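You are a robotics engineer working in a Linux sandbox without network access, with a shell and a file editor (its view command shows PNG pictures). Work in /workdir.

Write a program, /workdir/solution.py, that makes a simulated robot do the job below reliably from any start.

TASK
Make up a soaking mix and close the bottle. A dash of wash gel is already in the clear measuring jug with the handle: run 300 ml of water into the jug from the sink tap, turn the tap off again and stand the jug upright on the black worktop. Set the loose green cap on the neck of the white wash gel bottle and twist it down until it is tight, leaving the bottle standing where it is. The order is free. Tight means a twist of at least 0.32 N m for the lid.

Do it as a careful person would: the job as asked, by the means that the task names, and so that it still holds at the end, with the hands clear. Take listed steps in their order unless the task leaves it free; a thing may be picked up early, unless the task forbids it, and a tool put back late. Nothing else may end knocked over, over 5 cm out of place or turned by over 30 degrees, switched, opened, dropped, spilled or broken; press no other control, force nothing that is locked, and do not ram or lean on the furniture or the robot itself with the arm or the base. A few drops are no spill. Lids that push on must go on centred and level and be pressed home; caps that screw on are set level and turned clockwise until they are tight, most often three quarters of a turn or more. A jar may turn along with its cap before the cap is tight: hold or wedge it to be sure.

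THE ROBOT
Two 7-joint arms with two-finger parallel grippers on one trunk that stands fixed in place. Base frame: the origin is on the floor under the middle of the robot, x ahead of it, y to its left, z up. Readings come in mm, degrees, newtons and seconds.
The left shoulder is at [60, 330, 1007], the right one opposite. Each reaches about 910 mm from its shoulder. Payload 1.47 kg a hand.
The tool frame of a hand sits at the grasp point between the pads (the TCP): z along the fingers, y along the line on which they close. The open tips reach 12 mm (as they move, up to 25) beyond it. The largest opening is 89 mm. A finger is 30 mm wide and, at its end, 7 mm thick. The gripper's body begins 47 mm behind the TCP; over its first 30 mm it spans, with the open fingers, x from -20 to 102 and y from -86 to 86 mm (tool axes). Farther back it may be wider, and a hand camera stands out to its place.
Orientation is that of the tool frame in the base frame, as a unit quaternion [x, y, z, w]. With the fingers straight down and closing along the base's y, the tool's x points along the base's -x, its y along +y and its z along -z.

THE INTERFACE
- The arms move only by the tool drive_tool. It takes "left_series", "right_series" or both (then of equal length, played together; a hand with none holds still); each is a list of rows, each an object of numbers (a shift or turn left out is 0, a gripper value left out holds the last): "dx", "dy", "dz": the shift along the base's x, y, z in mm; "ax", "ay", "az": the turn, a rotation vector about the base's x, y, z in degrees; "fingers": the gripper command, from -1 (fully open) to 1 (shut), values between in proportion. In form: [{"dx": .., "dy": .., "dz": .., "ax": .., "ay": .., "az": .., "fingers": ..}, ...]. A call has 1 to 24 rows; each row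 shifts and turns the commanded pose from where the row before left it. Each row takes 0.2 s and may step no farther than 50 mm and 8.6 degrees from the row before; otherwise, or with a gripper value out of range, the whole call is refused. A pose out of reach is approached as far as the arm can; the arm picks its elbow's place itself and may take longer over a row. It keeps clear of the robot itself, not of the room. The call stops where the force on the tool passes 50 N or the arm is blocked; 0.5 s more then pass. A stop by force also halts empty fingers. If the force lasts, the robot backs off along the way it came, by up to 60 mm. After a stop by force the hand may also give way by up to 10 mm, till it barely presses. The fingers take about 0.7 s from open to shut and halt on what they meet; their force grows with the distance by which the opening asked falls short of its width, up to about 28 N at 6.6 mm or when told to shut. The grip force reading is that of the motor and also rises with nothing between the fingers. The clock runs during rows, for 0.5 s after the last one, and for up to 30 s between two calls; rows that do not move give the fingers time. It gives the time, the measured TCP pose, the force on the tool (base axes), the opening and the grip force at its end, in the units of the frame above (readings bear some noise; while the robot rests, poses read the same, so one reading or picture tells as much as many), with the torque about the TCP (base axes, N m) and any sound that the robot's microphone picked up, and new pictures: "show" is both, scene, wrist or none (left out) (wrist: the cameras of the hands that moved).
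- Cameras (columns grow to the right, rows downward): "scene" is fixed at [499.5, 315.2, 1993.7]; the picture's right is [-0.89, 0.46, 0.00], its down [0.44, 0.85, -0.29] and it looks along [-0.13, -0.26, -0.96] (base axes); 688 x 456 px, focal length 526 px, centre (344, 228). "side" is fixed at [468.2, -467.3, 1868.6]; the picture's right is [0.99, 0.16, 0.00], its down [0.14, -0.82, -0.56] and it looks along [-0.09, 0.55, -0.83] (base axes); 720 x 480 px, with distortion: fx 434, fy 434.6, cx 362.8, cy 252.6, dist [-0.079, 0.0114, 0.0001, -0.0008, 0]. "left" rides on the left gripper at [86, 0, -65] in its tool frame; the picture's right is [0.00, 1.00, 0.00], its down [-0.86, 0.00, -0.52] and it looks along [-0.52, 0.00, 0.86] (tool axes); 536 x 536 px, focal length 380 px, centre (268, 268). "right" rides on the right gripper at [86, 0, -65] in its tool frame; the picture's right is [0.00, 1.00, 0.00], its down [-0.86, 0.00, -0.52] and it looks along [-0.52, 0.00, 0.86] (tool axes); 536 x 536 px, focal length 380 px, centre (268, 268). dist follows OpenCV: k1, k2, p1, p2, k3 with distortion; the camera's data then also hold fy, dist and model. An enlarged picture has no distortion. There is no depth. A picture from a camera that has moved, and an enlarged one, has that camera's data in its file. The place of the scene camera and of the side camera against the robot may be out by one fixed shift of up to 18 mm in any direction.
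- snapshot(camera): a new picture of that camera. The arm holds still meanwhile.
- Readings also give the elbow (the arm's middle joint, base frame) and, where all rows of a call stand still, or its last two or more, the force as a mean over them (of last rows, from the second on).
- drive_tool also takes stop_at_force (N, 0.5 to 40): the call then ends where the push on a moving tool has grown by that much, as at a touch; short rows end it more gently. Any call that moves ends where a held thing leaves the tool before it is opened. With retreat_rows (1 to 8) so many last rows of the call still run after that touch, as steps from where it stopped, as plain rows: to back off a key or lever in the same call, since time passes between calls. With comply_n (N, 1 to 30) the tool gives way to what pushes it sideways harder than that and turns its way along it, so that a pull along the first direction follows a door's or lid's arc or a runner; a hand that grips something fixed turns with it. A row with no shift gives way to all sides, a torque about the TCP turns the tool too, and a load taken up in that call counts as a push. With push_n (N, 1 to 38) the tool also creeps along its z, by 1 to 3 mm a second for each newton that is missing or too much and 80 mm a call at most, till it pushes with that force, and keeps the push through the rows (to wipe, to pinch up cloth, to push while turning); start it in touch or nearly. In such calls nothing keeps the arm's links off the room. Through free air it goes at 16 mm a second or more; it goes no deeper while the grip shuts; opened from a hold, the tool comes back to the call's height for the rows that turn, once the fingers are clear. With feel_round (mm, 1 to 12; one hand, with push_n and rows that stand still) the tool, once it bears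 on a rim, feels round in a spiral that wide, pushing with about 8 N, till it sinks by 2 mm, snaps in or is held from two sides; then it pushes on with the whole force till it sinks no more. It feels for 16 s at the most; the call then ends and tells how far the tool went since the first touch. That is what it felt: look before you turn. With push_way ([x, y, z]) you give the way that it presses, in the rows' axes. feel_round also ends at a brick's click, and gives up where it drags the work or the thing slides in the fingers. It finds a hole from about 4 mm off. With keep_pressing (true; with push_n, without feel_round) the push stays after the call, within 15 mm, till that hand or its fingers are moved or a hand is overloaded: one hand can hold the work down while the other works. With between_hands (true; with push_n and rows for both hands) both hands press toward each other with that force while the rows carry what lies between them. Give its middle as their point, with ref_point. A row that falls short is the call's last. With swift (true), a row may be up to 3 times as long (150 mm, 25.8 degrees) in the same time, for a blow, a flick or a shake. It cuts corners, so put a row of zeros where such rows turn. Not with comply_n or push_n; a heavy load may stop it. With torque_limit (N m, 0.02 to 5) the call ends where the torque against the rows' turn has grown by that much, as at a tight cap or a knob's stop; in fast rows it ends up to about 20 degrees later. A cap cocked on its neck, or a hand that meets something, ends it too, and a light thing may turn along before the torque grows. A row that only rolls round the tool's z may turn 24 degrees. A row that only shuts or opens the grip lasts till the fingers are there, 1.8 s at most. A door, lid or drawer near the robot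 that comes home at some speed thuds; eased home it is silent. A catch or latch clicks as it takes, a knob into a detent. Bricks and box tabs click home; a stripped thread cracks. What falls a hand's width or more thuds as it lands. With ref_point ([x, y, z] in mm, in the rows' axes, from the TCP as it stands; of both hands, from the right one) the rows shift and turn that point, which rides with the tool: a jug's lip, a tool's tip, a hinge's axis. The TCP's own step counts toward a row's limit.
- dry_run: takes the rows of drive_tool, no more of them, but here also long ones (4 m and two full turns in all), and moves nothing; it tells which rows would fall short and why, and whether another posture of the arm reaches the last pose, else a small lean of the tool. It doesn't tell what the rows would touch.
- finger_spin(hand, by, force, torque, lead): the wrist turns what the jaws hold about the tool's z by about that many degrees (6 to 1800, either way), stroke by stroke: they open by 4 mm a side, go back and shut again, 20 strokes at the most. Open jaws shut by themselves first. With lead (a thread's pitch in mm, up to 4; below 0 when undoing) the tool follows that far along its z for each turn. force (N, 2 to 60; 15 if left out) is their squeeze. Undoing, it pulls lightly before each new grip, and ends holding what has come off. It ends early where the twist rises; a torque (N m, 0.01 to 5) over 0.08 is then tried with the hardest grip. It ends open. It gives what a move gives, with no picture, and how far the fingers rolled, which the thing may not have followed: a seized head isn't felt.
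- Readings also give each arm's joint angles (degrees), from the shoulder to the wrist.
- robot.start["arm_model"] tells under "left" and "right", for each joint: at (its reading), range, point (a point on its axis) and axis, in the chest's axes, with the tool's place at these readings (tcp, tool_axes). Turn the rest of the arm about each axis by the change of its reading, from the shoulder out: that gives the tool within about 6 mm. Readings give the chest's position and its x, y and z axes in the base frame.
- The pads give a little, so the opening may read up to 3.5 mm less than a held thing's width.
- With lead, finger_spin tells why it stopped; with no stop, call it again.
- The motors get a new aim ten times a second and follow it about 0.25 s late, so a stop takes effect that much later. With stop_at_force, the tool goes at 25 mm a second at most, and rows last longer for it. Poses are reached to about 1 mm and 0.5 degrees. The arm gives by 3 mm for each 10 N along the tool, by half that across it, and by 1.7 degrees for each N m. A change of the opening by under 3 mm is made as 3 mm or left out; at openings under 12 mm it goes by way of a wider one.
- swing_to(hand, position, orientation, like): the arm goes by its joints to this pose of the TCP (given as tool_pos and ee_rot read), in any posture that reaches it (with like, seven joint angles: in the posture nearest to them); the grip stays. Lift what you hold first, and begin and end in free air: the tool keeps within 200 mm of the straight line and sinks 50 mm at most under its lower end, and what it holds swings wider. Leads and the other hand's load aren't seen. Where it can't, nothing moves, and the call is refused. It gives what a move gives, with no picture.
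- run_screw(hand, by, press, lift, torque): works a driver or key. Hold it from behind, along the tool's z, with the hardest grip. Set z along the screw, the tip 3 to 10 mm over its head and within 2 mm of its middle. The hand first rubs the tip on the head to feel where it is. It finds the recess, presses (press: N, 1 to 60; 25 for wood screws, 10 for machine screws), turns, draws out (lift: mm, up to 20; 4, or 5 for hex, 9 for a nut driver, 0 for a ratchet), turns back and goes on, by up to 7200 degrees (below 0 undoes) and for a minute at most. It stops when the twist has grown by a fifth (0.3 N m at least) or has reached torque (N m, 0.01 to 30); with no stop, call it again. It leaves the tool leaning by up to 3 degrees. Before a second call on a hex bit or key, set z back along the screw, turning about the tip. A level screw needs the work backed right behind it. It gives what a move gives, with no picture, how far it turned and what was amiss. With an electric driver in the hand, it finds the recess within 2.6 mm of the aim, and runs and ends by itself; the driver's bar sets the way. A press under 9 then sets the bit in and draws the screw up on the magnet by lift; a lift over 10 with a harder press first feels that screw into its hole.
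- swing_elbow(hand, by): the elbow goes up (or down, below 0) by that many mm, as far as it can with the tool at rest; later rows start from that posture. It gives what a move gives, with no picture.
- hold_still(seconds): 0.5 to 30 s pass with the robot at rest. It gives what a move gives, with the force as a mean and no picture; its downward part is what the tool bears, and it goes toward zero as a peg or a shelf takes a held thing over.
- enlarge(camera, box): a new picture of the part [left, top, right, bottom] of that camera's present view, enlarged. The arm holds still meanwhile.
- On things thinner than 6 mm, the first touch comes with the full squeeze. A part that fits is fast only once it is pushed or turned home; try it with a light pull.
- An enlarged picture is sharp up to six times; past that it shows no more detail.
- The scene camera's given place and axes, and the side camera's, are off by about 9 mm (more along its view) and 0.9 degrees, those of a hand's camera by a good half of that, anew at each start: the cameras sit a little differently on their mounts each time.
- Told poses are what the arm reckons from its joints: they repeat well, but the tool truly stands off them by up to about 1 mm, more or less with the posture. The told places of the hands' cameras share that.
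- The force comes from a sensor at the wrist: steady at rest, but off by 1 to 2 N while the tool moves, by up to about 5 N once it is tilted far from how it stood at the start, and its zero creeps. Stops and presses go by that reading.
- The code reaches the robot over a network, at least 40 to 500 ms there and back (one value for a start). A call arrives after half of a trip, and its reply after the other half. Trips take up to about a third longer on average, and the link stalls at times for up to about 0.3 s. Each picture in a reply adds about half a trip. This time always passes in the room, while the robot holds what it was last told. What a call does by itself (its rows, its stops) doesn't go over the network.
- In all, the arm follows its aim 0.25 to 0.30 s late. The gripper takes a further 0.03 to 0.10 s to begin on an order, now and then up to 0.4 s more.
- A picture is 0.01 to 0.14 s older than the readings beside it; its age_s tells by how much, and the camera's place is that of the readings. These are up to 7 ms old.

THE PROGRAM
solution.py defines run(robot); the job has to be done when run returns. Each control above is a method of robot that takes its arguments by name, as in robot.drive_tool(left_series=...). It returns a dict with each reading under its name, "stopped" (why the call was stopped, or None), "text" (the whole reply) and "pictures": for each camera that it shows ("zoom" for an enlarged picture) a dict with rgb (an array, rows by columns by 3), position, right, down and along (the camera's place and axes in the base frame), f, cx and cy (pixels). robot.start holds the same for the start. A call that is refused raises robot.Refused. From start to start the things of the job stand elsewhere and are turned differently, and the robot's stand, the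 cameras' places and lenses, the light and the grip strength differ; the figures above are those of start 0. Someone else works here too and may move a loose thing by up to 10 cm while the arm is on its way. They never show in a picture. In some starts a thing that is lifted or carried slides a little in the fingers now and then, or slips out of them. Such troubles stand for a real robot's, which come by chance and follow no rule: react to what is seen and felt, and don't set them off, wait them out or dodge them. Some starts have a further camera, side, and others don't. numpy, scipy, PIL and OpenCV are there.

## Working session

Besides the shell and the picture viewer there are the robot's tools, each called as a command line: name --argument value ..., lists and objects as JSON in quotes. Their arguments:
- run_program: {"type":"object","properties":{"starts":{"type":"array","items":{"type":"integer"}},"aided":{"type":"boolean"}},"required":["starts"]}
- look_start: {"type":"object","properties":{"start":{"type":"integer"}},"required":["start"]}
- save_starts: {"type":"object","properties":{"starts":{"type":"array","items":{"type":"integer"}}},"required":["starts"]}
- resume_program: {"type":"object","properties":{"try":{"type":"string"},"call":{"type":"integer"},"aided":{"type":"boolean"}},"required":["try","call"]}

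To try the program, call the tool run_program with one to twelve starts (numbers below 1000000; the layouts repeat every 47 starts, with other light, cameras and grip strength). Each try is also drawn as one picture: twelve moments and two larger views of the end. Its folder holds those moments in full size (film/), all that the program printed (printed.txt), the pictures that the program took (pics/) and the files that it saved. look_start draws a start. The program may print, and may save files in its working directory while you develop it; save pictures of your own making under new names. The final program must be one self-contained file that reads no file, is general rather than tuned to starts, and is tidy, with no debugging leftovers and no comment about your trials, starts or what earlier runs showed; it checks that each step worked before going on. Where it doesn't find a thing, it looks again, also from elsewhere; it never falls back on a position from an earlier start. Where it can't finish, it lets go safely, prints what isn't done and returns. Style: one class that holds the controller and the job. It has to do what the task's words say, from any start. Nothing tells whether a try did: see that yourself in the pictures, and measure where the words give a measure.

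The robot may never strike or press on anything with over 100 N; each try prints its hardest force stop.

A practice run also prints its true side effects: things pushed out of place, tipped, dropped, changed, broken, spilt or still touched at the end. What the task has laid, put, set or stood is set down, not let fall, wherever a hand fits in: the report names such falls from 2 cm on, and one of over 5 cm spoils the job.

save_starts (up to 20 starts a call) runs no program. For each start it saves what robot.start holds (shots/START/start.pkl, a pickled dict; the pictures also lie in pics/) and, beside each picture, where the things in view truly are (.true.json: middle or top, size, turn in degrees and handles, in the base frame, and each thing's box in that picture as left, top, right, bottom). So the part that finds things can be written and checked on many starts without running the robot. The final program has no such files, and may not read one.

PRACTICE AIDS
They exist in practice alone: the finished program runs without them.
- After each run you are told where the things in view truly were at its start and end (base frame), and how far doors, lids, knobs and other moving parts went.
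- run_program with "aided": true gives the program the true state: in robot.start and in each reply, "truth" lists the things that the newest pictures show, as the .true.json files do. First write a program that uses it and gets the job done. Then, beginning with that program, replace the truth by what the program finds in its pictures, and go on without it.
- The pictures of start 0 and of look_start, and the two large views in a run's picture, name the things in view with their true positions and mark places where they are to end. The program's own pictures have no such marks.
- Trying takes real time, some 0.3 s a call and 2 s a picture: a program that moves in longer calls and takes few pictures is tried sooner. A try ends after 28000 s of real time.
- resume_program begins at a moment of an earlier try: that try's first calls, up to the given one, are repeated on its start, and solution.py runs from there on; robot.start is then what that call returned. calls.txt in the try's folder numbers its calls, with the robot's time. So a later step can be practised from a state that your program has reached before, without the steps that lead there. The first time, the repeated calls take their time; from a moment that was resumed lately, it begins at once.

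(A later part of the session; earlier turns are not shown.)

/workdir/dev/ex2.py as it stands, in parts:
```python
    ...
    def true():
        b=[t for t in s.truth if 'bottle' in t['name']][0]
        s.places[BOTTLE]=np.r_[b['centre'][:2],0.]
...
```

```bash
cd /workdir; cat runs/043_start1307/printed.txt; awk '/>> tighten_pressed/{c++} c>=1' runs/043_start1307/log.txt | cut -c1-230 | head -230
```

```text
close_bottle: the cap took a twist of only 0.28 N m
Water in the jug: 298 ml. Twist on the cap: 0.28 N m.
Not done: the full twist
>> tighten_pressed
>> run_cap_down
 218.6 l n=1  {'fingers': -0.1711711711711712} [779.1, 429.2, 1139.5] F [-0.4, -0.4, -0.1] T [0.06, -0.06, 0.03] g 52.4 0.0 q [6, 29, -15, 64, -9, 56, 28]  
 219.6 l n=1   [779.1, 429.2, 1139.4] F [-0.4, -0.5, -0.3] T [0.08, -0.07, 0.04] g 52.4 0.0 q [6, 29, -15, 64, -9, 56, 28]  
   settled [ 0.17 -0.1   0.66]
 220.9 l n=1  {'fingers': 1.0} [779.1, 429.1, 1139.5] F [-0.6, -0.5, -0.2] T [0.07, -0.07, 0.05] g 37.6 27.8 q [6, 29, -15, 64, -9, 56, 28]  
 222.1 l n=2   [778.2, 429.2, 1139.7] F [0.0, -0.2, 8.6] T [0.1, 0.05, 0.04] g 37.6 28.3 q [6, 28, -15, 65, -9, 54, 29]  
 226.2 l n=11 {'torque_limit': 0.09}  [778.1, 435.5, 1139.0] F [-0.3, -1.0, 7.5] T [-0.03, -0.16, 0.12] g 37.6 28.0 q [-15, 28, 5, 65, 16, 55, -32]  
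 227.2 l n=1   [778.4, 435.5, 1139.1] F [-0.1, -0.9, -0.6] T [0.06, -0.24, 0.11] g 37.6 27.6 q [-15, 29, 4, 64, 15, 56, -31]  
 228.4 l n=1  {'fingers': -0.1711711711711712} [778.4, 435.5, 1139.2] F [-0.3, -0.6, -0.6] T [0.07, -0.08, 0.08] g 51.6 0.1 q [-15, 29, 4, 64, 15, 56, -31]  
 230.3 l n=6   [778.5, 430.8, 1139.0] F [-0.7, 0.7, -0.7] T [0.01, -0.11, -0.01] g 51.6 0.1 q [6, 29, -14, 64, -9, 56, 28]  
 231.3 l n=1   [778.5, 429.0, 1139.7] F [-0.4, -0.3, -0.2] T [0.05, -0.06, 0.02] g 51.6 0.1 q [6, 29, -14, 64, -9, 56, 29]  
 232.3 l n=1   [778.7, 429.0, 1138.6] F [-0.5, -0.5, -0.3] T [0.08, -0.08, 0.03] g 51.6 0.1 q [6, 29, -14, 64, -9, 56, 29]  
   settled [-0.23 -0.3  -0.14]
 233.4 l n=1  {'fingers': 1.0} [778.6, 429.1, 1138.9] F [-0.9, -0.1, -0.2] T [0.07, -0.09, 0.02] g 37.2 27.7 q [6, 29, -14, 64, -9, 56, 29]  
 234.6 l n=2   [778.2, 429.4, 1138.8] F [-2.3, 0.4, 8.4] T [0.1, 0.02, 0.01] g 37.2 27.7 q [6, 28, -15, 65, -10, 55, 29]  
 236.1 l n=11 {'torque_limit': 0.09}  [778.2, 430.8, 1138.6] F [-0.9, -0.1, -0.4] T [0.06, -0.08, 0.02] g 37.2 28.0 q [2, 26, -11, 69, -6, 50, 18]  STOP stopped in row 3 (left hand): the torque grew by the amount asked; the comman
 237.2 l n=2   [777.5, 430.7, 1138.6] F [0.0, 0.0, 8.9] T [0.14, 0.0, 0.03] g 37.2 28.1 q [2, 26, -11, 70, -6, 49, 18]  
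 241.5 l n=9 {'torque_limit': 0.09}  [777.8, 435.0, 1138.3] F [-0.6, -0.5, -1.0] T [0.02, -0.17, 0.09] g 37.2 28.2 q [-14, 26, 4, 69, 14, 52, -28]  STOP stopped in row 9 (left hand): the torque grew by the amount asked; the comman
 242.6 l n=1  {'fingers': -0.1711711711711712} [777.8, 435.0, 1138.2] F [-0.4, -0.6, -0.7] T [0.08, -0.11, 0.08] g 52.4 0.0 q [-14, 26, 4, 69, 14, 52, -28]  
 245.4 l n=6   [778.4, 430.4, 1137.5] F [-0.5, -0.5, -0.2] T [0.08, -0.07, 0.03] g 52.4 0.1 q [6, 28, -15, 66, -11, 54, 30]  
 246.3 l n=1   [778.7, 429.4, 1138.7] F [-0.4, -0.3, -0.2] T [0.06, -0.06, 0.02] g 52.4 0.0 q [6, 28, -15, 66, -11, 54, 30]  
   settled [-0.23  0.1  -0.04]
 247.5 l n=1  {'fingers': 1.0} [778.5, 429.9, 1138.3] F [-0.5, -0.6, -0.2] T [0.06, -0.09, 0.01] g 37.2 27.9 q [6, 28, -15, 66, -11, 54, 30]  
 248.8 l n=2   [778.3, 429.7, 1138.2] F [0.1, -1.2, 9.0] T [0.2, 0.01, 0.06] g 37.2 28.0 q [6, 28, -15, 67, -12, 53, 31]  
 250.1 l n=11 {'torque_limit': 0.09}  [777.4, 430.9, 1138.1] F [0.4, -1.1, 0.6] T [0.02, -0.05, 0.07] g 37.2 28.0 q [5, 26, -13, 70, -10, 50, 26]  STOP stopped in row 3 (left hand): the torque grew by the amount asked; the command
<< run_cap_down True cpu 0.1 water 298.3
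 251.2 l n=1  {'fingers': -0.18018018018018012} [777.5, 430.5, 1138.0] F [-0.6, -0.4, -0.5] T [0.08, -0.1, 0.01] g 52.4 0.0 q [5, 26, -13, 70, -10, 50, 26]  
 252.7 l n=3   [776.1, 428.0, 1176.7] F [-0.6, -0.4, -0.2] T [0.06, -0.09, 0.03] g 52.4 0.0 q [4, 28, -13, 61, -9, 57, 24]  
 254.1 l n=1  {'fingers': -1.0} [776.2, 428.0, 1176.9] F [-0.5, -0.6, -0.3] T [0.1, -0.08, 0.05] g 88.3 0.2 q [4, 28, -13, 61, -9, 57, 24]  
>> plan_palm
<< plan_palm (50.071616186256904, 42, 84) cpu 2.8 water 298.3
 259.0 l n=4   [781.9, 429.2, 1161.8] F [-0.5, -0.2, -0.1] T [0.05, -0.06, -0.01] g 88.3 0.1 q [12, 36, -22, 52, -19, 65, 51]  
   PIC 25 [('measuring ju', [729.0, 117.0, 985.0], -117.0, 0), ('wash gel bot', [785.0, 435.0, 1019.0], -69.0, 0), ('lid', [785.0, 435.0, 1116.0], -174.0, 0), ('sink tap', [774.0, -283.0, 997.0], -0.0, None)]
     locate capped bottle [785.7 435.1   0. ] 0.87
 265.4 l n=16 {'stop_at_force': 6.0}  [815.9, 469.6, 1105.6] F [-0.5, -0.2, 0.2] T [0.02, -0.05, -0.01] g 88.3 0.1 q [7, 44, -21, 48, -16, 60, 50]  
 266.3 l n=1   [816.0, 469.5, 1105.6] F [-0.5, -0.2, 0.2] T [0.01, -0.04, 0.0] g 88.3 0.1 q [7, 44, -21, 48, -16, 60, 50]  
 267.3 l n=1   [815.0, 468.9, 1105.7] F [-0.5, -0.2, -0.1] T [0.04, -0.06, 0.0] g 88.3 0.0 q [7, 44, -21, 48, -16, 60, 50]  
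 268.2 l n=1   [814.8, 470.2, 1105.6] F [-0.5, -0.1, 0.0] T [0.02, -0.05, -0.01] g 88.3 0.1 q [7, 44, -21, 49, -16, 59, 50]  
   settled [-0.17  0.12 -0.19]
>> palm_stroke
   wrench -0.005 [-0.57 -0.2  -0.12]
 270.6 l n=2   [814.8, 469.9, 1100.5] F [0.5, 0.2, 6.3] T [-0.15, 0.19, 0.05] g 88.3 0.0 q [7, 43, -21, 51, -16, 58, 51]  
   wrench 0.038 [0.5 0.2 6.3]
 271.9 l n=2   [813.5, 469.4, 1100.1] F [1.4, 0.5, 16.9] T [-0.49, 0.54, 0.05] g 88.3 0.0 q [7, 43, -21, 52, -16, 57, 51]  
   wrench 0.016 [ 1.4  0.5 16.9]
 273.0 l n=2   [812.9, 469.0, 1099.8] F [2.1, 1.1, 28.3] T [-0.83, 0.98, 0.08] g 88.3 0.0 q [7, 42, -21, 52, -16, 57, 51]  
   wrench 0.039 [ 2.1  1.1 28.3]
 274.2 l n=2   [813.2, 468.9, 1099.6] F [2.4, 1.1, 33.6] T [-0.95, 1.19, 0.08] g 88.3 0.1 q [7, 42, -21, 52, -16, 57, 51]  
   wrench 0.029 [ 2.4  1.1 33.6]
 275.3 l n=2   [813.3, 469.0, 1099.6] F [2.6, 0.9, 33.5] T [-0.92, 1.22, 0.09] g 88.3 0.1 q [7, 42, -21, 52, -16, 57, 50]  
   wrench 0.027 [ 2.6  0.9 33.5]
 276.5 l n=2   [814.2, 469.1, 1099.6] F [2.6, 0.9, 33.4] T [-0.9, 1.22, 0.08] g 88.3 0.0 q [7, 43, -21, 52, -16, 57, 50]  
   wrench 0.017 [ 2.6  0.9 33.4]
 277.6 l n=2   [814.7, 469.2, 1099.5] F [2.7, 1.0, 33.5] T [-0.9, 1.26, 0.08] g 88.3 0.1 q [7, 43, -21, 51, -16, 57, 50]  
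   wrench 0.017 [ 2.7  1.  33.5]
 278.8 l n=2   [814.9, 469.3, 1099.5] F [0.8, 0.6, 33.3] T [-0.87, 1.21, 0.04] g 88.3 0.0 q [7, 43, -21, 51, -16, 57, 50]  
   wrench 0.030 [ 0.8  0.6 33.3]
 281.4 l n=9   [818.8, 465.6, 1099.6] F [-5.3, -0.7, 32.4] T [-0.66, 1.13, -0.08] g 88.3 0.1 q [5, 40, -18, 56, -15, 52, 44]  
   wrench 0.058 [-5.3 -0.7 32.4]
 282.5 l n=2   [818.8, 465.6, 1099.6] F [-2.6, -0.3, 32.3] T [-0.68, 1.17, -0.06] g 88.3 0.1 q [6, 40, -18, 57, -15, 51, 44]  
   wrench 0.009 [-2.6 -0.3 32.3]
 285.1 l n=9   [822.2, 461.5, 1099.6] F [-1.1, -0.8, 31.0] T [-0.54, 1.17, 0.07] g 88.3 0.0 q [3, 37, -15, 61, -14, 46, 37]  
   wrench 0.070 [-1.1 -0.8 31. ]
 287.6 l n=9   [825.0, 456.7, 1099.7] F [1.2, 0.8, 30.8] T [-0.46, 1.27, 0.06] g 88.3 0.1 q [0, 36, -11, 64, -12, 42, 29]  
   wrench 0.066 [ 1.2  0.8 30.8]
 290.2 l n=9   [827.4, 451.9, 1099.7] F [-0.8, -0.1, 30.5] T [-0.31, 1.26, 0.07] g 88.3 0.1 q [-3, 34, -6, 66, -10, 39, 21]  
   wrench 0.079 [-0.8 -0.1 30.5]
 292.8 l n=9   [829.4, 446.8, 1099.7] F [-2.1, -0.8, 29.2] T [-0.2, 1.17, 0.1] g 88.3 0.1 q [-7, 34, -1, 67, -7, 38, 12]  
   wrench 0.090 [-2.1 -0.8 29.2]
 295.3 l n=9   [830.4, 441.4, 1099.8] F [-1.2, -1.3, 28.7] T [-0.1, 1.18, 0.14] g 88.3 0.1 q [-11, 34, 4, 67, -4, 37, 2]  
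   wrench 0.089 [-1.2 -1.3 28.7]
 297.9 l n=9   [830.6, 436.3, 1099.6] F [1.1, -0.3, 29.7] T [-0.07, 1.29, 0.11] g 88.3 0.0 q [-15, 34, 10, 67, -1, 37, -7]  
   wrench 0.095 [ 1.1 -0.3 29.7]
 300.4 l n=9   [830.5, 430.8, 1099.4] F [-1.6, -0.8, 29.2] T [0.02, 1.22, 0.14] g 88.3 0.1 q [-19, 35, 15, 66, 2, 39, -17]  
   wrench 0.097 [-1.6 -0.8 29.2]
 303.0 l n=9   [829.7, 425.4, 1099.3] F [1.2, -0.7, 30.3] T [0.21, 1.33, 0.13] g 88.3 0.1 q [-23, 37, 20, 64, 4, 42, -25]  
   wrench 0.111 [ 1.2 -0.7 30.3]
 305.6 l n=9   [828.1, 420.3, 1099.2] F [1.9, -0.7, 31.2] T [0.3, 1.38, 0.12] g 88.3 0.0 q [-25, 39, 24, 61, 6, 46, -33]  
   wrench 0.119 [ 1.9 -0.7 31.2]
 308.1 l n=9   [825.9, 415.1, 1098.5] F [1.4, -0.8, 32.0] T [0.43, 1.4, 0.1] g 88.3 0.0 q [-27, 41, 28, 56, 7, 51, -41]  
   wrench 0.096 [ 1.4 -0.8 32. ]
 310.7 l n=9   [823.2, 410.2, 1098.6] F [2.7, -0.2, 33.9] T [0.57, 1.46, 0.05] g 88.3 0.1 q [-28, 44, 30, 52, 8, 57, -47]  
   wrench 0.110 [ 2.7 -0.2 33.9]
 312.4 l n=4   [826.6, 409.7, 1106.2] F [-0.1, -0.9, -1.1] T [0.05, -0.1, 0.11] g 88.3 0.1 q [-27, 46, 30, 47, 8, 60, -47]  
   wrench 0.071 [-0.17 -0.97 -1.11]
<< palm_stroke 0.0 cpu 0.1 water 298.3
 314.6 l n=1  {'fingers': -0.9887387387387387} [826.6, 409.7, 1106.2] F [-0.2, -1.0, -1.1] T [0.06, -0.1, 0.12] g 88.3 0.1 q [-27, 46, 30, 47, 8, 60, -47]  
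 316.7 l n=6   [783.5, 439.2, 1162.5] F [-0.2, -1.1, -0.8] T [0.07, -0.07, 0.12] g 88.3 0.0 q [-33, 38, 32, 51, 11, 65, -48]  
 317.7 l n=1  {'fingers': -1.0} [783.6, 439.2, 1162.5] F [0.1, -1.1, -0.8] T [0.07, -0.05, 0.1] g 88.3 0.0 q [-33, 38, 32, 51, 11, 65, -48]  
>> plan_palm
<< plan_palm (50.23493941867864, 42, 84) cpu 2.9 water 298.3
 323.9 l n=12   [782.0, 432.3, 1161.6] F [0.1, -0.4, -0.1] T [0.05, 0.0, 0.05] g 88.3 0.0 q [4, 35, -6, 52, -30, 67, 55]  
   PIC 26 [('measuring ju', [729.0, 117.0, 985.0], -117.0, 0), ('wash gel bot', [785.0, 434.0, 1019.0], -70.0, 0), ('lid', [785.0, 434.0, 1115.0], 103.0, 0), ('sink tap', [774.0, -283.0, 997.0], -0.0, None)]
     locate capped bottle [785.8 435.    0. ] 0.88
 329.4 l n=16 {'stop_at_force': 6.0}  [815.7, 471.2, 1105.6] F [-0.2, -0.4, 0.1] T [0.05, -0.03, 0.02] g 88.3 0.1 q [0, 43, -6, 47, -29, 62, 54]  
 330.4 l n=1   [815.9, 469.9, 1105.4] F [-0.4, -0.6, 0.1] T [0.06, -0.06, 0.02] g 88.3 0.0 q [0, 43, -6, 47, -29, 62, 54]  
 331.4 l n=1   [814.6, 470.2, 1105.5] F [-0.2, -0.4, 0.1] T [0.05, -0.01, 0.02] g 88.3 0.2 q [0, 43, -6, 48, -29, 61, 54]  
   settled [-0.37  0.16 -0.29]
>> palm_stroke
   wrench 0.015 [-0.12 -0.43  0.11]
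 333.7 l n=2   [814.1, 470.1, 1099.8] F [0.8, -0.3, 6.0] T [-0.14, 0.18, 0.07] g 88.3 0.1 q [0, 42, -6, 50, -29, 60, 55]  
   wrench 0.033 [ 0.8 -0.3  6. ]
 334.9 l n=2   [814.0, 469.9, 1099.4] F [1.7, 0.3, 16.9] T [-0.49, 0.58, 0.09] g 88.3 0.1 q [0, 42, -6, 51, -29, 59, 55]  
   wrench 0.039 [ 1.7  0.3 16.9]
 336.1 l n=2   [813.0, 469.6, 1099.1] F [2.5, 0.5, 27.2] T [-0.77, 0.96, 0.1] g 88.3 0.0 q [0, 41, -6, 52, -29, 59, 55]  
   wrench 0.027 [ 2.5  0.5 27.2]
 337.2 l n=2   [813.3, 469.5, 1098.8] F [2.7, 0.8, 32.3] T [-0.9, 1.17, 0.09] g 88.3 0.1 q [0, 41, -6, 52, -28, 59, 55]  
   wrench 0.019 [ 2.7  0.8 32.3]
 338.4 l n=2   [813.8, 469.3, 1098.7] F [2.9, 0.7, 33.4] T [-0.89, 1.26, 0.1] g 88.3 0.1 q [-1, 42, -6, 51, -28, 59, 55]  
   wrench 0.020 [ 2.9  0.7 33.4]
 339.5 l n=2   [814.6, 469.4, 1098.4] F [2.8, 0.8, 33.1] T [-0.87, 1.26, 0.08] g 88.3 0.0 q [-1, 42, -6, 51, -28, 59, 55]  
   wrench 0.007 [ 2.8  0.8 33.1]
 340.7 l n=2   [814.7, 469.4, 1098.4] F [2.8, 0.7, 33.4] T [-0.87, 1.27, 0.08] g 88.3 0.1 q [-1, 42, -6, 51, -28, 59, 55]  
   wrench 0.004 [ 2.8  0.7 33.4]
 341.8 l n=2   [814.9, 469.4, 1098.5] F [0.1, 0.3, 33.2] T [-0.87, 1.22, 0.03] g 88.3 0.0 q [-1, 42, -6, 51, -28, 59, 55]  
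   wrench 0.035 [ 0.1  0.3 33.2]
 344.4 l n=9   [818.3, 465.8, 1098.3] F [0.1, 0.0, 32.8] T [-0.71, 1.25, 0.07] g 88.3 0.1 q [-4, 40, 0, 55, -29, 55, 50]  
   wrench 0.067 [ 0.1  0.  32.8]
 347.1 l n=9   [822.5, 461.7, 1098.7] F [-4.3, 0.3, 30.7] T [-0.54, 1.13, -0.17] g 88.3 0.1 q [-7, 37, 2, 60, -28, 49, 43]  
   wrench -0.044 [-4.3  0.3 30.7]
 348.2 l n=2   [822.5, 461.7, 1098.8] F [-0.4, -0.2, 30.8] T [-0.52, 1.23, 0.01] g 88.3 0.1 q [-7, 37, 2, 60, -28, 48, 43]  
   wrench 0.013 [-0.4 -0.2 30.8]
 350.8 l n=9   [825.4, 457.0, 1098.7] F [-1.6, -0.1, 31.2] T [-0.41, 1.24, 0.05] g 88.3 0.1 q [-10, 36, 6, 63, -26, 45, 36]  
   wrench 0.081 [-1.6 -0.1 31.2]
 353.4 l n=9   [827.7, 452.1, 1098.6] F [-0.7, -0.1, 30.3] T [-0.31, 1.23, 0.08] g 88.3 0.1 q [-13, 35, 10, 65, -23, 42, 27]  
   wrench 0.088 [-0.7 -0.1 30.3]
 355.9 l n=9   [829.3, 446.8, 1098.4] F [-0.8, 0.0, 30.5] T [-0.24, 1.25, 0.07] g 88.3 0.0 q [-17, 35, 14, 66, -20, 39, 18]  
   wrench 0.079 [-0.8  0.  30.5]
 358.5 l n=9   [830.7, 441.4, 1098.6] F [-1.3, -0.1, 29.7] T [-0.1, 1.21, 0.07] g 88.3 0.0 q [-21, 35, 19, 67, -17, 38, 9]  
   wrench 0.074 [-1.3 -0.1 29.7]
 361.0 l n=9   [831.1, 435.7, 1098.4] F [3.0, -0.3, 30.9] T [0.0, 1.39, 0.12] g 88.3 0.0 q [-25, 36, 25, 66, -14, 38, -1]  
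   wrench 0.104 [ 3.  -0.3 30.9]
 362.2 l n=2   [831.3, 435.7, 1098.8] F [-2.6, -0.7, 30.1] T [0.0, 1.22, 0.12] g 88.3 0.1 q [-25, 36, 25, 67, -14, 38, -1]  
   wrench 0.090 [-2.6 -0.7 30.1]
 364.7 l n=9   [831.0, 430.6, 1098.4] F [3.1, -0.9, 30.6] T [0.12, 1.37, 0.14] g 88.3 0.0 q [-28, 38, 30, 66, -11, 40, -10]  
   wrench 0.113 [ 3.1 -0.9 30.6]
 365.9 l n=2   [831.1, 430.6, 1098.6] F [-1.5, -1.0, 30.7] T [0.11, 1.26, 0.13] g 88.3 0.1 q [-28, 37, 30, 66, -11, 39, -10]  
   wrench 0.078 [-1.5 -1.  30.7]
 368.4 l n=9   [830.1, 425.2, 1098.0] F [0.4, -1.1, 31.3] T [0.23, 1.32, 0.14] g 88.3 0.0 q [-32, 40, 36, 63, -11, 43, -18]  
   wrench 0.095 [ 0.4 -1.1 31.3]
 371.0 l n=9   [828.5, 419.8, 1097.9] F [3.8, -0.9, 33.1] T [0.34, 1.5, 0.08] g 88.3 0.1 q [-34, 42, 40, 61, -9, 46, -26]  
   wrench 0.099 [ 3.8 -0.9 33.1]
 372.2 l n=2   [828.7, 419.9, 1098.1] F [-4.2, -1.1, 32.7] T [0.31, 1.31, 0.13] g 88.3 0.1 q [-34, 42, 40, 61, -9, 46, -26]  
   wrench 0.019 [-4.2 -1.1 32.7]
 373.4 l n=2   [828.6, 419.8, 1098.1] F [-0.4, -0.6, 32.5] T [0.31, 1.39, 0.1] g 88.3 0.1 q [-34, 42, 40, 61, -9, 46, -26]  
   wrench 0.068 [-0.4 -0.6 32.5]
 375.9 l n=9   [826.1, 414.9, 1097.5] F [3.7, -1.1, 33.3] T [0.48, 1.44, 0.1] g 88.3 0.0 q [-34, 45, 43, 56, -8, 51, -34]  
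   wrench 0.130 [ 3.7 -1.1 33.3]
 377.1 l n=2   [826.1, 414.8, 1097.6] F [3.0, -1.0, 33.7] T [0.49, 1.46, 0.09] g 88.3 0.1 q [-34, 45, 43, 56, -8, 51, -34]  
   wrench 0.110 [ 3.  -1.  33.7]
 378.2 l n=2   [826.3, 414.9, 1097.7] F [-4.3, -1.0, 33.5] T [0.46, 1.3, 0.14] g 88.3 0.1 q [-35, 45, 43, 57, -8, 51, -34]  
   wrench 0.013 [-4.3 -1.  33.5]
 379.4 l n=2   [826.2, 414.8, 1097.7] F [-0.3, -0.3, 33.4] T [0.45, 1.39, 0.08] g 88.3 0.1 q [-35, 45, 43, 57, -8, 51, -34]  
   wrench 0.062 [-0.3 -0.3 33.4]
 381.9 l n=9   [823.7, 409.6, 1097.4] F [3.4, -1.4, 34.2] T [0.67, 1.43, 0.19] g 88.3 0.0 q [-34, 48, 46, 51, -7, 57, -41]  
   wrench 0.223 [ 3.4 -1.4 34.2]
 383.6 l n=4   [826.9, 409.3, 1105.9] F [-0.3, -0.7, -1.3] T [0.02, -0.13, 0.11] g 88.3 0.0 q [-32, 50, 46, 46, -7, 60, -41]  
   wrench 0.064 [-0.19 -0.96 -1.03]
<< palm_stroke 0.0 cpu 0.2 water 298.3
 385.8 l n=1  {'fingers': -0.9887387387387387} [826.9, 409.4, 1106.0] F [-0.2, -1.0, -1.0] T [0.06, -0.1, 0.12] g 88.3 0.0 q [-32, 50, 46, 46, -7, 60, -41]  
 387.8 l n=6   [785.5, 439.2, 1161.4] F [-0.3, -1.1, -0.7] T [0.1, -0.09, 0.14] g 88.3 0.0 q [-40, 43, 48, 50, -3, 65, -43]  
 388.8 l n=1  {'fingers': -1.0} [785.6, 439.5, 1161.3] F [-0.3, -0.9, -0.8] T [0.07, -0.09, 0.1] g 88.3 0.1 q [-40, 43, 48, 50, -3, 65, -43]  
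>> plan_palm
<< plan_palm (50.2240759107938, 42, 84) cpu 2.6 water 298.3
 394.6 l n=12   [782.4, 430.6, 1160.8] F [-0.5, -0.3, -0.4] T [0.08, -0.07, 0.0] g 88.3 0.0 q [-4, 36, 11, 51, -41, 70, 59]  
   PIC 27 [('measuring ju', [729.0, 117.0, 985.0], -117.0, 0), ('wash gel bot', [785.0, 433.0, 1019.0], -73.0, 0), ('lid', [785.0, 433.0, 1114.0], 20.0, 0), ('sink tap', [774.0, -283.0, 997.0], -0.0, None)]
     locate capped bottle [785.5 434.3   0. ] 0.88
 400.0 l n=15 {'stop_at_force': 6.0}  [814.2, 468.7, 1105.6] F [0.0, -0.4, -0.2] T [0.06, -0.01, 0.04] g 88.3 0.0 q [-7, 43, 9, 47, -41, 65, 58]  
   settled [-0.46 -0.62 -0.19]
>> palm_stroke
   wrench 0.022 [-0.41 -0.44 -0.11]
 402.4 l n=2   [813.7, 468.3, 1099.0] F [0.4, -1.1, 4.5] T [-0.11, 0.07, 0.05] g 88.3 0.1 q [-7, 42, 9, 50, -41, 63, 59]  
   wrench 0.005 [ 0.4 -1.1  4.5]
 403.6 l n=2   [813.0, 467.7, 1098.5] F [1.8, -0.6, 15.8] T [-0.47, 0.48, 0.09] g 88.3 0.0 q [-7, 42, 9, 50, -41, 63, 59]  
   wrench 0.013 [ 1.8 -0.6 15.8]
 404.8 l n=2   [812.5, 467.7, 1098.0] F [2.7, -0.2, 26.7] T [-0.78, 0.89, 0.12] g 88.3 0.0 q [-8, 42, 9, 51, -40, 62, 59]  
   wrench 0.024 [ 2.7 -0.2 26.7]
 406.0 l n=2   [812.3, 467.7, 1098.0] F [2.9, 0.0, 33.5] T [-0.97, 1.16, 0.11] g 88.3 0.1 q [-8, 42, 9, 51, -40, 62, 59]  
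   wrench 0.013 [ 2.9  0.  33.5]
 407.1 l n=2   [812.9, 467.3, 1097.7] F [2.7, 0.3, 33.6] T [-0.96, 1.19, 0.08] g 88.3 0.1 q [-8, 42, 9, 50, -40, 62, 59]  
   wrench -0.001 [ 2.7  0.3 33.6]
 408.3 l n=2   [813.0, 467.2, 1097.7] F [2.7, 0.2, 33.7] T [-0.95, 1.19, 0.08] g 88.3 0.1 q [-8, 42, 9, 50, -40, 62, 59]  
   wrench -0.003 [ 2.7  0.2 33.7]
 409.4 l n=2   [813.4, 467.4, 1097.6] F [2.7, 0.0, 33.7] T [-0.94, 1.21, 0.08] g 88.3 0.0 q [-8, 42, 9, 50, -40, 62, 59]  
   wrench -0.009 [ 2.7  0.  33.7]
 410.6 l n=2   [814.0, 467.5, 1097.7] F [1.8, -0.4, 33.5] T [-0.9, 1.2, 0.07] g 88.3 0.0 q [-8, 42, 9, 50, -40, 63, 59]  
   wrench -0.001 [ 1.8 -0.4 33.5]
 413.2 l n=9   [817.3, 463.0, 1097.6] F [-4.7, -1.0, 32.2] T [-0.7, 1.1, 0.12] g 88.3 0.0 q [-12, 40, 14, 55, -41, 58, 55]  
   wrench 0.223 [-4.7 -1.  32.2]
 414.3 l n=2   [817.5, 462.9, 1097.7] F [-2.7, -0.6, 32.6] T [-0.71, 1.17, 0.06] g 88.3 0.0 q [-12, 40, 14, 56, -41, 57, 55]  
   wrench 0.118 [-2.7 -0.6 32.6]
 416.9 l n=9   [820.4, 458.7, 1098.1] F [-4.6, -1.4, 31.8] T [-0.53, 1.18, 0.13] g 88.3 0.0 q [-15, 38, 17, 60, -40, 52, 48]  
   wrench 0.193 [-4.6 -1.4 31.8]
 418.1 l n=2   [820.5, 458.7, 1098.2] F [-3.5, -1.1, 31.8] T [-0.54, 1.21, 0.07] g 88.3 0.0 q [-15, 38, 17, 60, -40, 51, 48]  
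   wrench 0.117 [-3.5 -1.1 31.8]
 419.2 l n=2   [820.4, 458.6, 1098.1] F [0.7, -0.1, 31.2] T [-0.59, 1.23, 0.1] g 88.3 0.0 q [-15, 38, 17, 60, -40, 51, 48]  
   wrench 0.080 [ 0.7 -0.1 31.2]
 421.8 l n=9   [822.9, 452.3, 1098.4] F [-4.5, -1.2, 31.1] T [-0.43, 1.16, 0.14] g 88.3 0.0 q [-18, 36, 20, 64, -38, 47, 42]  
   wrench 0.176 [-4.5 -1.2 31.1]
 423.3 l n=4   [826.2, 454.9, 1107.2] F [-0.1, -0.7, -0.4] T [0.11, -0.06, 0.07] g 88.3 0.1 q [-17, 37, 19, 60, -37, 49, 40]  
   wrench 0.024 [-0.4  -0.35 -0.37]
<< palm_stroke 0.28039871992270354 cpu 0.1 water 298.3
<< tighten_pressed 0.28039871992270354 cpu 8.9 water 298.3
 425.5 l n=1  {'fingers': -0.9887387387387387} [826.6, 454.6, 1106.4] F [-0.4, -0.3, -0.5] T [0.06, -0.08, 0.03] g 88.3 0.1 q [-17, 37, 19, 60, -37, 49, 40]  
 427.3 l n=5   [783.5, 431.3, 1162.3] F [-0.5, -0.4, -0.2] T [0.05, -0.07, 0.02] g 88.3 0.1 q [-18, 26, 21, 68, -34, 52, 40]  
   PIC 28 [('measuring ju', [729.0, 117.0, 985.0], -117.0, 0), ('wash gel bot', [783.0, 431.0, 1019.0], -85.0, 0), ('lid', [783.0, 431.0, 1114.0], 0.0, 0), ('sink tap', [774.0, -283.0, 997.0], -0.0, None)]
     locate capped bottle [784.  431.4   0. ] 0.85
!! close_bottle RuntimeError('the cap took a twist of only 0.28 N m')
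 429.9 r n=1   [543.6, -230.7, 1322.5] F [0.4, -0.3, 0.2] T [0.0, 0.06, 0.03] g 62.4 0.0 q [13, -23, 2, 104, -14, 51, 19]  
>> close_bottle
>> survey
 434.0 l n=13   [387.4, 382.8, 1316.6] F [-0.3, -0.7, -0.5] T [0.1, -0.08, 0.08] g 88.3 0.1 q [-23, -40, 4, 105, 13, 82, -18]  
   PIC 29 [('measuring ju', [729.0, 117.0, 985.0], -117.0, 0), ('wash gel bot', [783.0, 431.0, 1019.0], -85.0, 0), ('sink tap', [774.0, -283.0, 997.0], -0.0, None), ('lid', [783.0, 431.0, 1114.0], 0.0, 0)]
 437.5 l n=5   [551.8, 392.7, 1285.1] F [0.0, -0.6, -1.2] T [0.08, -0.1, 0.08] g 88.3 0.0 q [-24, -18, 11, 97, 11, 64, -14]  
   PIC 30 [('measuring ju', [729.0, 117.0, 985.0], -117.0, 0), ('wash gel bot', [783.0, 431.0, 1019.0], -85.0, 0), ('lid', [783.0, 431.0, 1114.0], 0.0, 0), ('sink tap', [774.0, -283.0, 997.0], -0.0, None)]
 442.2 l n=8   [551.6, 137.5, 1287.1] F [-0.2, -0.8, -1.0] T [0.07, -0.09, 0.1] g 88.3 0.1 q [-15, -15, 29, 94, 12, 61, -6]  
   PIC 31 [('measuring ju', [729.0, 117.0, 985.0], -117.0, 0), ('wash gel bot', [783.0, 431.0, 1019.0], -85.0, 0), ('sink tap', [774.0, -283.0, 997.0], -0.0, None), ('lid', [783.0, 431.0, 1114.0], 0.0, 0)]
 446.3 l n=5   [389.4, 117.2, 1316.7] F [-0.2, -0.7, -0.9] T [0.06, -0.08, 0.07] g 88.3 0.0 q [-10, -37, 24, 100, 20, 78, -3]  
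   PIC 32 [('measuring ju', [729.0, 117.0, 985.0], -117.0, 0), ('wash gel bot', [783.0, 431.0, 1019.0], -85.0, 0), ('sink tap', [774.0, -283.0, 997.0], -0.0, None)]
     locate cup [907.2 199.8   0. ] 0.50
     locate capped bottle [783.2 430.9   0. ] 0.85
     locate jug [740.7 135.    0. ] 0.85
     locate cup [908.2 199.9   0. ] 0.70
<< survey {'tap': [793.6, -225.3, -0.3], 'jug': [740.7, 135.0, 242.0], 'bottle': [783.2, 430.9, 0.0], 'cup': [908.2, 199.9, 0.0]} cpu 0.4 water 298.3
>> set_down
<< set_down None cpu 0.0 water 298.3
 450.3 l n=1  {'fingers': -0.1711711711711712} [388.2, 116.6, 1316.9] F [-0.1, -0.8, -1.0] T [0.08, -0.09, 0.09] g 52.4 0.1 q [-10, -37, 24, 100, 20, 78, -3]  
>> plan_strokes
<< plan_strokes (30.435576037215306, 35, 45) cpu 4.4 water 298.3
```

```bash
cd /workdir; awk '/>> tighten_pressed/{c++} c>=2' runs/043_start1307/log.txt | cut -c1-210 | head -130
```

```text
>> tighten_pressed
>> run_cap_down
 467.1 l n=1  {'fingers': -0.1711711711711712} [777.7, 427.5, 1138.4] F [-0.4, -0.5, -0.3] T [0.07, -0.07, 0.03] g 52.4 0.0 q [-22, 31, 30, 63, -37, 62, 40]  
 468.1 l n=1   [777.7, 427.5, 1138.4] F [-0.4, -0.5, -0.3] T [0.08, -0.07, 0.04] g 52.4 0.1 q [-22, 31, 30, 63, -37, 62, 40]  
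   settled [ 0.48  0.03 -0.34]
 469.8 l n=1  {'fingers': 1.0} [777.7, 427.6, 1138.4] F [-0.5, 0.0, -0.4] T [0.07, -0.09, 0.03] g 37.2 28.0 q [-23, 31, 30, 63, -37, 61, 40]  
 470.9 l n=2   [776.7, 427.4, 1138.4] F [0.2, 0.5, 9.3] T [0.14, 0.05, 0.04] g 37.2 27.6 q [-23, 30, 30, 64, -37, 60, 40]  
 472.1 l n=11 {'torque_limit': 0.09}  [776.7, 427.2, 1138.3] F [0.2, -0.4, 0.1] T [0.06, -0.05, 0.01] g 37.2 28.0 q [-25, 29, 31, 66, -35, 58, 37]  STOP stopped in row 3 (left hand): the torque grew by the amou
 473.2 l n=2   [776.7, 426.8, 1138.4] F [0.2, -0.1, 9.3] T [0.17, 0.06, 0.03] g 37.2 27.4 q [-25, 29, 31, 67, -35, 57, 37]  
 476.3 l n=10 {'torque_limit': 0.09}  [775.6, 430.8, 1138.2] F [0.1, -0.9, 0.1] T [0.02, -0.08, 0.04] g 37.2 27.5 q [-37, 29, 41, 72, -23, 49, 8]  STOP stopped in row 6 (left hand): the torque grew by the amoun
 477.5 l n=2   [775.2, 430.6, 1138.1] F [0.6, 0.2, 9.2] T [0.06, -0.03, 0.03] g 37.2 27.7 q [-38, 28, 41, 74, -23, 48, 8]  
 479.0 l n=5 {'torque_limit': 0.09}  [775.2, 430.8, 1138.2] F [0.3, -0.2, 0.3] T [0.06, -0.1, 0.06] g 37.2 28.1 q [-41, 30, 45, 73, -19, 48, -3]  STOP stopped in row 3 (left hand): the torque grew by the amount
<< run_cap_down True cpu 0.0 water 298.3
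 480.1 l n=1  {'fingers': -0.18018018018018012} [775.2, 430.8, 1138.1] F [-0.1, -0.6, -0.7] T [0.08, -0.08, 0.08] g 52.4 0.1 q [-41, 30, 45, 73, -19, 48, -3]  
 481.6 l n=3   [774.6, 429.3, 1177.8] F [0.0, -0.6, -0.7] T [0.08, -0.05, 0.07] g 52.4 0.1 q [-38, 30, 44, 64, -19, 55, -3]  
 483.0 l n=1  {'fingers': -1.0} [774.4, 429.2, 1178.2] F [-0.2, -0.8, -0.7] T [0.09, -0.08, 0.09] g 88.8 0.1 q [-38, 30, 44, 64, -19, 55, -3]  
>> plan_palm
<< plan_palm (49.94735301606356, 42, 84) cpu 2.8 water 298.3
 488.3 l n=8   [780.7, 427.5, 1161.2] F [0.0, -0.2, 0.1] T [0.02, 0.01, 0.03] g 88.8 0.0 q [-8, 35, 18, 52, -46, 71, 60]  
   PIC 34 [('measuring ju', [729.0, 117.0, 985.0], -117.0, 0), ('wash gel bot', [783.0, 431.0, 1019.0], -119.0, 0), ('lid', [783.0, 431.0, 1114.0], -33.0, 0), ('sink tap', [774.0, -283.0, 997.0], -0.0, None)]
     locate capped bottle [783.5 431.4   0. ] 0.88
 493.7 l n=15 {'stop_at_force': 6.0}  [811.6, 466.8, 1106.0] F [-0.3, -0.3, 0.3] T [0.03, -0.02, 0.02] g 88.8 0.1 q [-10, 42, 16, 49, -46, 65, 60]  
 494.6 l n=1   [812.8, 466.2, 1105.8] F [-0.2, -0.4, 0.1] T [0.04, -0.02, 0.03] g 88.8 0.1 q [-10, 43, 16, 48, -46, 66, 60]  
   settled [-0.02 -0.12  0.01]
>> palm_stroke
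   wrench 0.029 [-0.18 -0.29  0.13]
 497.0 l n=2   [812.4, 466.0, 1099.0] F [0.5, -0.3, 4.8] T [-0.14, 0.12, 0.02] g 88.8 0.0 q [-11, 42, 16, 51, -47, 64, 61]  
   wrench -0.006 [ 0.5 -0.3  4.8]
 498.2 l n=2   [812.1, 465.9, 1098.5] F [1.7, -0.2, 16.1] T [-0.46, 0.55, 0.07] g 88.8 0.0 q [-11, 42, 16, 51, -46, 64, 61]  
   wrench 0.006 [ 1.7 -0.2 16.1]
 499.3 l n=2   [811.3, 465.7, 1097.7] F [2.3, -0.3, 27.3] T [-0.76, 0.97, 0.09] g 88.8 0.1 q [-11, 42, 16, 52, -46, 64, 61]  
   wrench 0.003 [ 2.3 -0.3 27.3]
 500.6 l n=2   [810.9, 465.1, 1097.6] F [2.8, 0.4, 35.1] T [-0.95, 1.29, 0.1] g 88.8 0.1 q [-13, 42, 20, 51, -47, 64, 62]  
   wrench 0.017 [ 2.8  0.4 35.1]
 501.8 l n=2   [811.0, 465.6, 1097.5] F [2.8, 0.2, 34.7] T [-0.94, 1.28, 0.09] g 88.8 0.0 q [-13, 42, 20, 51, -47, 64, 61]  
   wrench -0.000 [ 2.8  0.2 34.7]
 502.9 l n=2   [811.7, 465.2, 1097.2] F [2.8, 0.5, 34.5] T [-0.9, 1.3, 0.08] g 88.8 0.0 q [-12, 42, 20, 51, -47, 64, 61]  
   wrench -0.000 [ 2.8  0.5 34.5]
 504.1 l n=2   [812.2, 465.2, 1097.2] F [2.7, 0.1, 34.7] T [-0.9, 1.32, 0.08] g 88.8 0.1 q [-12, 43, 19, 50, -47, 65, 61]  
   wrench -0.008 [ 2.7  0.1 34.7]
 506.6 l n=9   [815.9, 460.7, 1097.7] F [-5.1, -1.1, 34.2] T [-0.67, 1.22, 0.08] g 88.8 0.1 q [-16, 40, 22, 56, -46, 58, 56]  
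   wrench 0.194 [-5.1 -1.1 34.2]
 507.8 l n=2   [815.7, 460.6, 1097.8] F [-5.0, -0.6, 33.4] T [-0.68, 1.21, -0.02] g 88.8 0.0 q [-16, 40, 22, 57, -46, 58, 56]  
   wrench 0.106 [-5.  -0.6 33.4]
 508.9 l n=2   [815.5, 460.5, 1097.6] F [2.9, 0.0, 34.0] T [-0.73, 1.4, 0.06] g 88.8 0.1 q [-16, 40, 22, 57, -46, 58, 56]  
   wrench -0.024 [ 2.9  0.  34. ]
 510.1 l n=2   [815.6, 460.5, 1097.6] F [-0.2, -0.7, 34.0] T [-0.69, 1.32, 0.04] g 88.8 0.0 q [-16, 40, 22, 57, -46, 58, 56]  
   wrench 0.023 [-0.2 -0.7 34. ]
 512.9 l n=9   [817.7, 456.3, 1097.7] F [-4.8, -0.6, 33.7] T [-0.56, 1.27, 0.11] g 88.8 0.0 q [-19, 38, 24, 61, -44, 53, 50]  
   wrench 0.209 [-4.8 -0.6 33.7]
 514.0 l n=2   [817.9, 456.3, 1097.9] F [-3.9, -1.2, 32.6] T [-0.5, 1.28, 0.06] g 88.8 0.1 q [-19, 38, 24, 61, -45, 52, 50]  
   wrench 0.116 [-3.9 -1.2 32.6]
 515.2 l n=2   [817.9, 456.2, 1097.8] F [1.2, -0.2, 33.0] T [-0.54, 1.4, 0.08] g 88.8 0.0 q [-19, 38, 24, 61, -44, 52, 50]  
   wrench 0.043 [ 1.2 -0.2 33. ]
 517.7 l n=9   [820.0, 451.2, 1097.8] F [-4.2, -2.0, 32.0] T [-0.33, 1.21, 0.21] g 88.8 0.0 q [-22, 37, 26, 64, -42, 48, 43]  
   wrench 0.220 [-4.2 -2.  32. ]
 519.3 l n=4   [823.2, 453.1, 1106.2] F [0.0, -0.7, 0.1] T [0.06, 0.02, 0.05] g 88.8 0.1 q [-21, 37, 26, 61, -42, 50, 41]  
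   wrench 0.034 [-0.27 -0.45 -0.06]
<< palm_stroke 0.26499825771226776 cpu 0.1 water 298.3
<< tighten_pressed 0.26499825771226776 cpu 3.0 water 298.3
 521.5 l n=1  {'fingers': -1.0} [823.3, 453.2, 1105.7] F [-0.4, -0.4, 0.0] T [0.05, -0.04, 0.03] g 88.8 0.0 q [-21, 37, 26, 61, -42, 50, 42]  
 523.4 l n=5   [780.7, 428.5, 1161.3] F [-0.3, -0.5, 0.4] T [0.05, -0.01, 0.05] g 88.8 0.2 q [-25, 27, 31, 69, -40, 54, 42]  
   PIC 35 [('measuring ju', [729.0, 117.0, 985.0], -117.0, 0), ('wash gel bot', [779.0, 429.0, 1019.0], -137.0, 0), ('lid', [779.0, 429.0, 1114.0], -53.0, 0), ('sink tap', [774.0, -283.0, 997.0], -0.0, None)]
     locate capped bottle [780.  429.6   0. ] 0.82
<< close_bottle None cpu 8.0 water 298.3
>> clear_hands
>> set_down
<< set_down None cpu 0.0 water 298.3
 528.4 l n=13   [385.6, 381.4, 1316.5] F [0.3, -0.6, -0.8] T [0.08, -0.03, 0.08] g 88.8 0.3 q [-29, -41, 6, 106, 16, 82, -21]  
 529.3 r n=1   [543.9, -229.9, 1322.4] F [0.1, -0.3, 0.1] T [-0.02, 0.02, 0.01] g 62.4 0.0 q [13, -23, 3, 104, -14, 51, 19]  
<< clear_hands None cpu 0.0 water 298.3
```

```bash
cd /workdir; for d in runs/03[5-9]_* runs/04*; do echo "$d: $(grep -h Twist $d/printed.txt | tr '\n' ' ') $(grep -vc Twist $d/printed.txt)"; done; ls runs | head -100 | tr '\n' ' '
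```

```text
runs/035_start101:  15
runs/035_start111:  17
runs/035_start141:  16
runs/036_start20: Water in the jug: 299 ml. Twist on the cap: 0.51 N m.  0
runs/036_start21: Water in the jug: 300 ml. Twist on the cap: 0.47 N m.  0
runs/036_start22: Water in the jug: 297 ml. Twist on the cap: 0.43 N m.  1
runs/036_start23: Water in the jug: 299 ml. Twist on the cap: 0.45 N m.  0
runs/036_start24: Water in the jug: 299 ml. Twist on the cap: 0.50 N m.  0
runs/036_start25: Water in the jug: 302 ml. Twist on the cap: 0.49 N m.  0
runs/036_start26: Water in the jug: 303 ml. Twist on the cap: 0.46 N m.  0
runs/036_start27: Water in the jug: 299 ml. Twist on the cap: 0.45 N m.  0
runs/036_start28: Water in the jug: 301 ml. Twist on the cap: 0.46 N m.  0
runs/036_start29: Water in the jug: 300 ml. Twist on the cap: 0.51 N m.  0
runs/036_start30: Water in the jug: 300 ml. Twist on the cap: 0.46 N m.  0
runs/037_start112: Water in the jug: 300 ml. Twist on the cap: 0.47 N m.  0
runs/037_start116: Water in the jug: 297 ml. Twist on the cap: 0.47 N m.  0
runs/037_start142: Water in the jug: 300 ml. Twist on the cap: 0.36 N m.  0
runs/037_start144: Water in the jug: 300 ml. Twist on the cap: 0.42 N m.  0
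runs/037_start147: Water in the jug: 304 ml. Twist on the cap: 0.38 N m.  0
runs/037_start152: Water in the jug: 304 ml. Twist on the cap: 0.39 N m.  2
runs/037_start153: Water in the jug: 301 ml. Twist on the cap: 0.39 N m.  0
runs/037_start159: Water in the jug: 300 ml. Twist on the cap: 0.43 N m.  0
runs/037_start163: Water in the jug: 300 ml. Twist on the cap: 0.38 N m.  0
runs/037_start206: Water in the jug: 299 ml. Twist on the cap: 0.34 N m.  0
runs/037_start22: Water in the jug: 300 ml. Twist on the cap: 0.36 N m.  1
runs/037_start69: Water in the jug: 298 ml. Twist on the cap: 0.45 N m.  0
runs/038_start103: Water in the jug: 304 ml. Twist on the cap: 0.48 N m.  0
runs/038_start147: Water in the jug: 297 ml. Twist on the cap: 0.36 N m.  0
runs/038_start152: Water in the jug: 300 ml. Twist on the cap: 0.40 N m.  0
runs/038_start210: Water in the jug: 302 ml. Twist on the cap: 0.43 N m.  0
runs/038_start211: Water in the jug: 300 ml. Twist on the cap: 0.45 N m.  0
runs/038_start212: Water in the jug: 298 ml. Twist on the cap: 0.43 N m.  0
runs/038_start213: Water in the jug: 301 ml. Twist on the cap: 0.50 N m.  0
runs/038_start214: Water in the jug: 300 ml. Twist on the cap: 0.50 N m.  0
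runs/038_start215: Water in the jug: 302 ml. Twist on the cap: 0.44 N m.  0
runs/038_start216: Water in the jug: 297 ml. Twist on the cap: 0.48 N m.  0
runs/038_start22: Water in the jug: 299 ml. Twist on the cap: 0.46 N m.  0
runs/038_start66: Water in the jug: 301 ml. Twist on the cap: 0.51 N m.  0
runs/039_start32: Water in the jug: 300 ml. Twist on the cap: 0.46 N m.  0
runs/039_start33: Water in the jug: 298 ml. Twist on the cap: 0.45 N m.  0
runs/039_start34: Water in the jug: 299 ml. Twist on the cap: 0.48 N m.  0
runs/039_start35: Water in the jug: 302 ml. Twist on the cap: 0.47 N m.  0
runs/039_start36: Water in the jug: 300 ml. Twist on the cap: 0.44 N m.  0
runs/039_start37: Water in the jug: 299 ml. Twist on the cap: 0.50 N m.  0
runs/039_start38: Water in the jug: 306 ml. Twist on the cap: 0.38 N m.  0
runs/039_start39: Water in the jug: 301 ml. Twist on the cap: 0.53 N m.  0
runs/039_start40: Water in the jug: 301 ml. Twist on the cap: 0.48 N m.  0
runs/039_start41: Water in the jug: 299 ml. Twist on the cap: 0.51 N m.  0
runs/039_start42: Water in the jug: 0 ml. Twist on the cap: 0.51 N m.  9
runs/039_start43: Water in the jug: 300 ml. Twist on the cap: 0.54 N m.  0
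runs/040_start15:  0
runs/040_start33:  0
runs/040_start42:  0
runs/040_start89:  0
runs/041_start22:  2
runs/041_start38:  2
runs/041_start39:  2
runs/042_start1307: Water in the jug: 303 ml. Twist on the cap: 0.00 N m.  9
runs/042_start2024: Water in the jug: 299 ml. Twist on the cap: 0.35 N m.  0
runs/042_start3141: Water in the jug: 300 ml. Twist on the cap: 0.47 N m.  0
runs/042_start418: Water in the jug: 302 ml. Twist on the cap: 0.33 N m.  0
runs/042_start44: Water in the jug: 298 ml. Twist on the cap: 0.45 N m.  0
runs/042_start45: Water in the jug: 297 ml. Twist on the cap: 0.49 N m.  0
runs/042_start46: Water in the jug: 301 ml. Twist on the cap: 0.49 N m.  4
runs/042_start5555: Water in the jug: 301 ml. Twist on the cap: 0.58 N m.  0
runs/042_start7020: Water in the jug: 300 ml. Twist on the cap: 0.51 N m.  0
runs/042_start9001: Water in the jug: 301 ml. Twist on the cap: 0.50 N m.  0
runs/042_start981: Water in the jug: 301 ml. Twist on the cap: 0.47 N m.  0
runs/043_start1307: Water in the jug: 298 ml. Twist on the cap: 0.28 N m.  2
runs/043_start418: Water in the jug: 300 ml. Twist on the cap: 0.47 N m.  0
runs/043_start46: Water in the jug: 299 ml. Twist on the cap: 0.00 N m.  9
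002_start1 003_start1 004_start1 005_start1 006_start1 007_start1 008_start1 009_start1 010_start2 011_start0 011_start1 011_start11 011_start14 011_start17 011_start18 011_start3 011_start4 011_start6 011_start8 012_start2 013_start2 014_start2 015_start0 015_start11 015_start18 015_start6 016_start0 017_start1 017_start11 017_start12 017_start14 017_start16 017_start18 017_start3 017_start6 017_start7 017_start8 018_start1 019_start1 020_start18 021_start1 022_start0 022_start1 022_start18 022_start2 022_start3 022_start6 023_start18 023_start3 023_start53 024_start0 024_start18 024_start3 024_start47 024_start53 025_start0 025_start18 025_start2 025_start3 026_start10 026_start11 026_start12 026_start13 026_start14 026_start18 026_start4 026_start5 026_start6 026_start7 026_start8 026_start9 027_start0 027_start4 027_start9 028_start4 028_start47 028_start48 028_start49 028_start50 028_start53 028_start54 028_start57 028_start62 028_start63 028_start64 028_start66 029_start48 029_start50 029_start55 029_start59 030_start50 030_start52 030_start55 030_start60 031_start66 032_start66 033_start100 033_start101 033_start102 033_start103 
```

```bash
cd /workdir; ls shots | tr '\n' ' '; echo; ls shots/0 shots/0/pics; cat dev/palm_check.py; python3 - <<'E'
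import json,glob
print(open(glob.glob('/workdir/shots/0/pics/*scene*.true.json')[0]).read()[:1500])
E
```

```text
0 1 10 11 12 13 14 15 16 17 18 19 2 3 4 5 6 7 8 9 
shots/0:
pics
start.pkl

shots/0/pics:
000_left.json
000_left.png
000_left.true.json
000_right.json
000_right.png
000_right.true.json
000_scene.json
000_scene.png
000_scene.true.json
000_side.json
000_side.png
000_side.true.json


def run(robot):
    j=Logged(robot);_lg.append(j)
    j.find_sink();j.park(RIGHT)
    j.may_hold_bottle=False
    j.close_bottle()
    def tr(tag):
        r=robot.snapshot(camera='left');t={x['name']:x for x in r['truth']}
        print(tag,[(k[:6],v.get('centre'),v.get('yaw')) for k,v in t.items() if 'lid' in k or 'bottle' in k])
    print('palm twist',j.tightness);tr('after palm')
    j.may_hold_bottle=True
    j.set_fingers(LEFT,CAP_RELEASE)
    facing,tilt,stroke=j.plan_strokes();j.travel(LEFT,j.over_neck(facing,tilt));j.confirm(BOTTLE)
    if not j.hold_bottle(): return
    facing,tilt,stroke=j.plan_strokes();j.travel(LEFT,j.over_neck(facing,tilt));j.confirm(BOTTLE)
    grip=j.cap_grip(j.neck(CAP_OVERLAP+1),facing,tilt)
    j.move(LEFT,shifted(grip,40*UP));j.reach_for(LEFT,grip,CAP);j.rest();z=j.wrench()[1]
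    j.grip_cap(facing,tilt);j.rest();tr('gripped %.3f'%(j.wrench()[1]-z))
    for _ in range(14):
        j.swivel(LEFT,j.neck(),-UP*1.5,4.0);j.rest();w=j.wrench()[1]-z
        tr('step %.1f tw %.3f'%(azimuth(j.pose(LEFT)[1][:,0]),w))
        if w>0.62: break
    j.withdraw(LEFT);j.withdraw(RIGHT)
{"time_s": 0.0, "things": [{"name": "measuring jug", "centre": [523.0, 69.0, 985.0], "size": [151.0, 107.0, 130.0], "yaw": 83.0, "tilt": 0, "foot_top_z": [920.0, 1050.0], "box": [237, 237, 297, 318]}, {"name": "black worktop", "top": [580.0, 650.0, 920.0], "size": [1240.0, 540.0], "yaw": -90.0}, {"name": "wash gel bottle", "centre": [402.0, 340.0, 1019.0], "size": [66.0, 66.0, 198.0], "yaw": 64.0, "tilt": 0, "foot_top_z": [920.0, 1118.0], "box": [375, 359, 417, 398]}]}
```

```bash
cd /workdir; cat runs/042_start46/printed.txt; grep -n "right" runs/042_start46/calls.txt | tail -60 | cut -c1-200; head -5 runs/042_start46/calls.txt | cut -c1-300
```

```text
close_bottle: the right hand did not get to the bottle
close_bottle: the right hand did not get to the bottle
close_bottle: the right hand did not get to the bottle
close_bottle: the right hand did not get to the bottle
Water in the jug: 301 ml. Twist on the cap: 0.49 N m.
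1 0.8 s drive_tool
2 1.9 s hold_still
3 2.0 s snapshot
4 7.5 s drive_tool
5 8.8 s drive_tool
```

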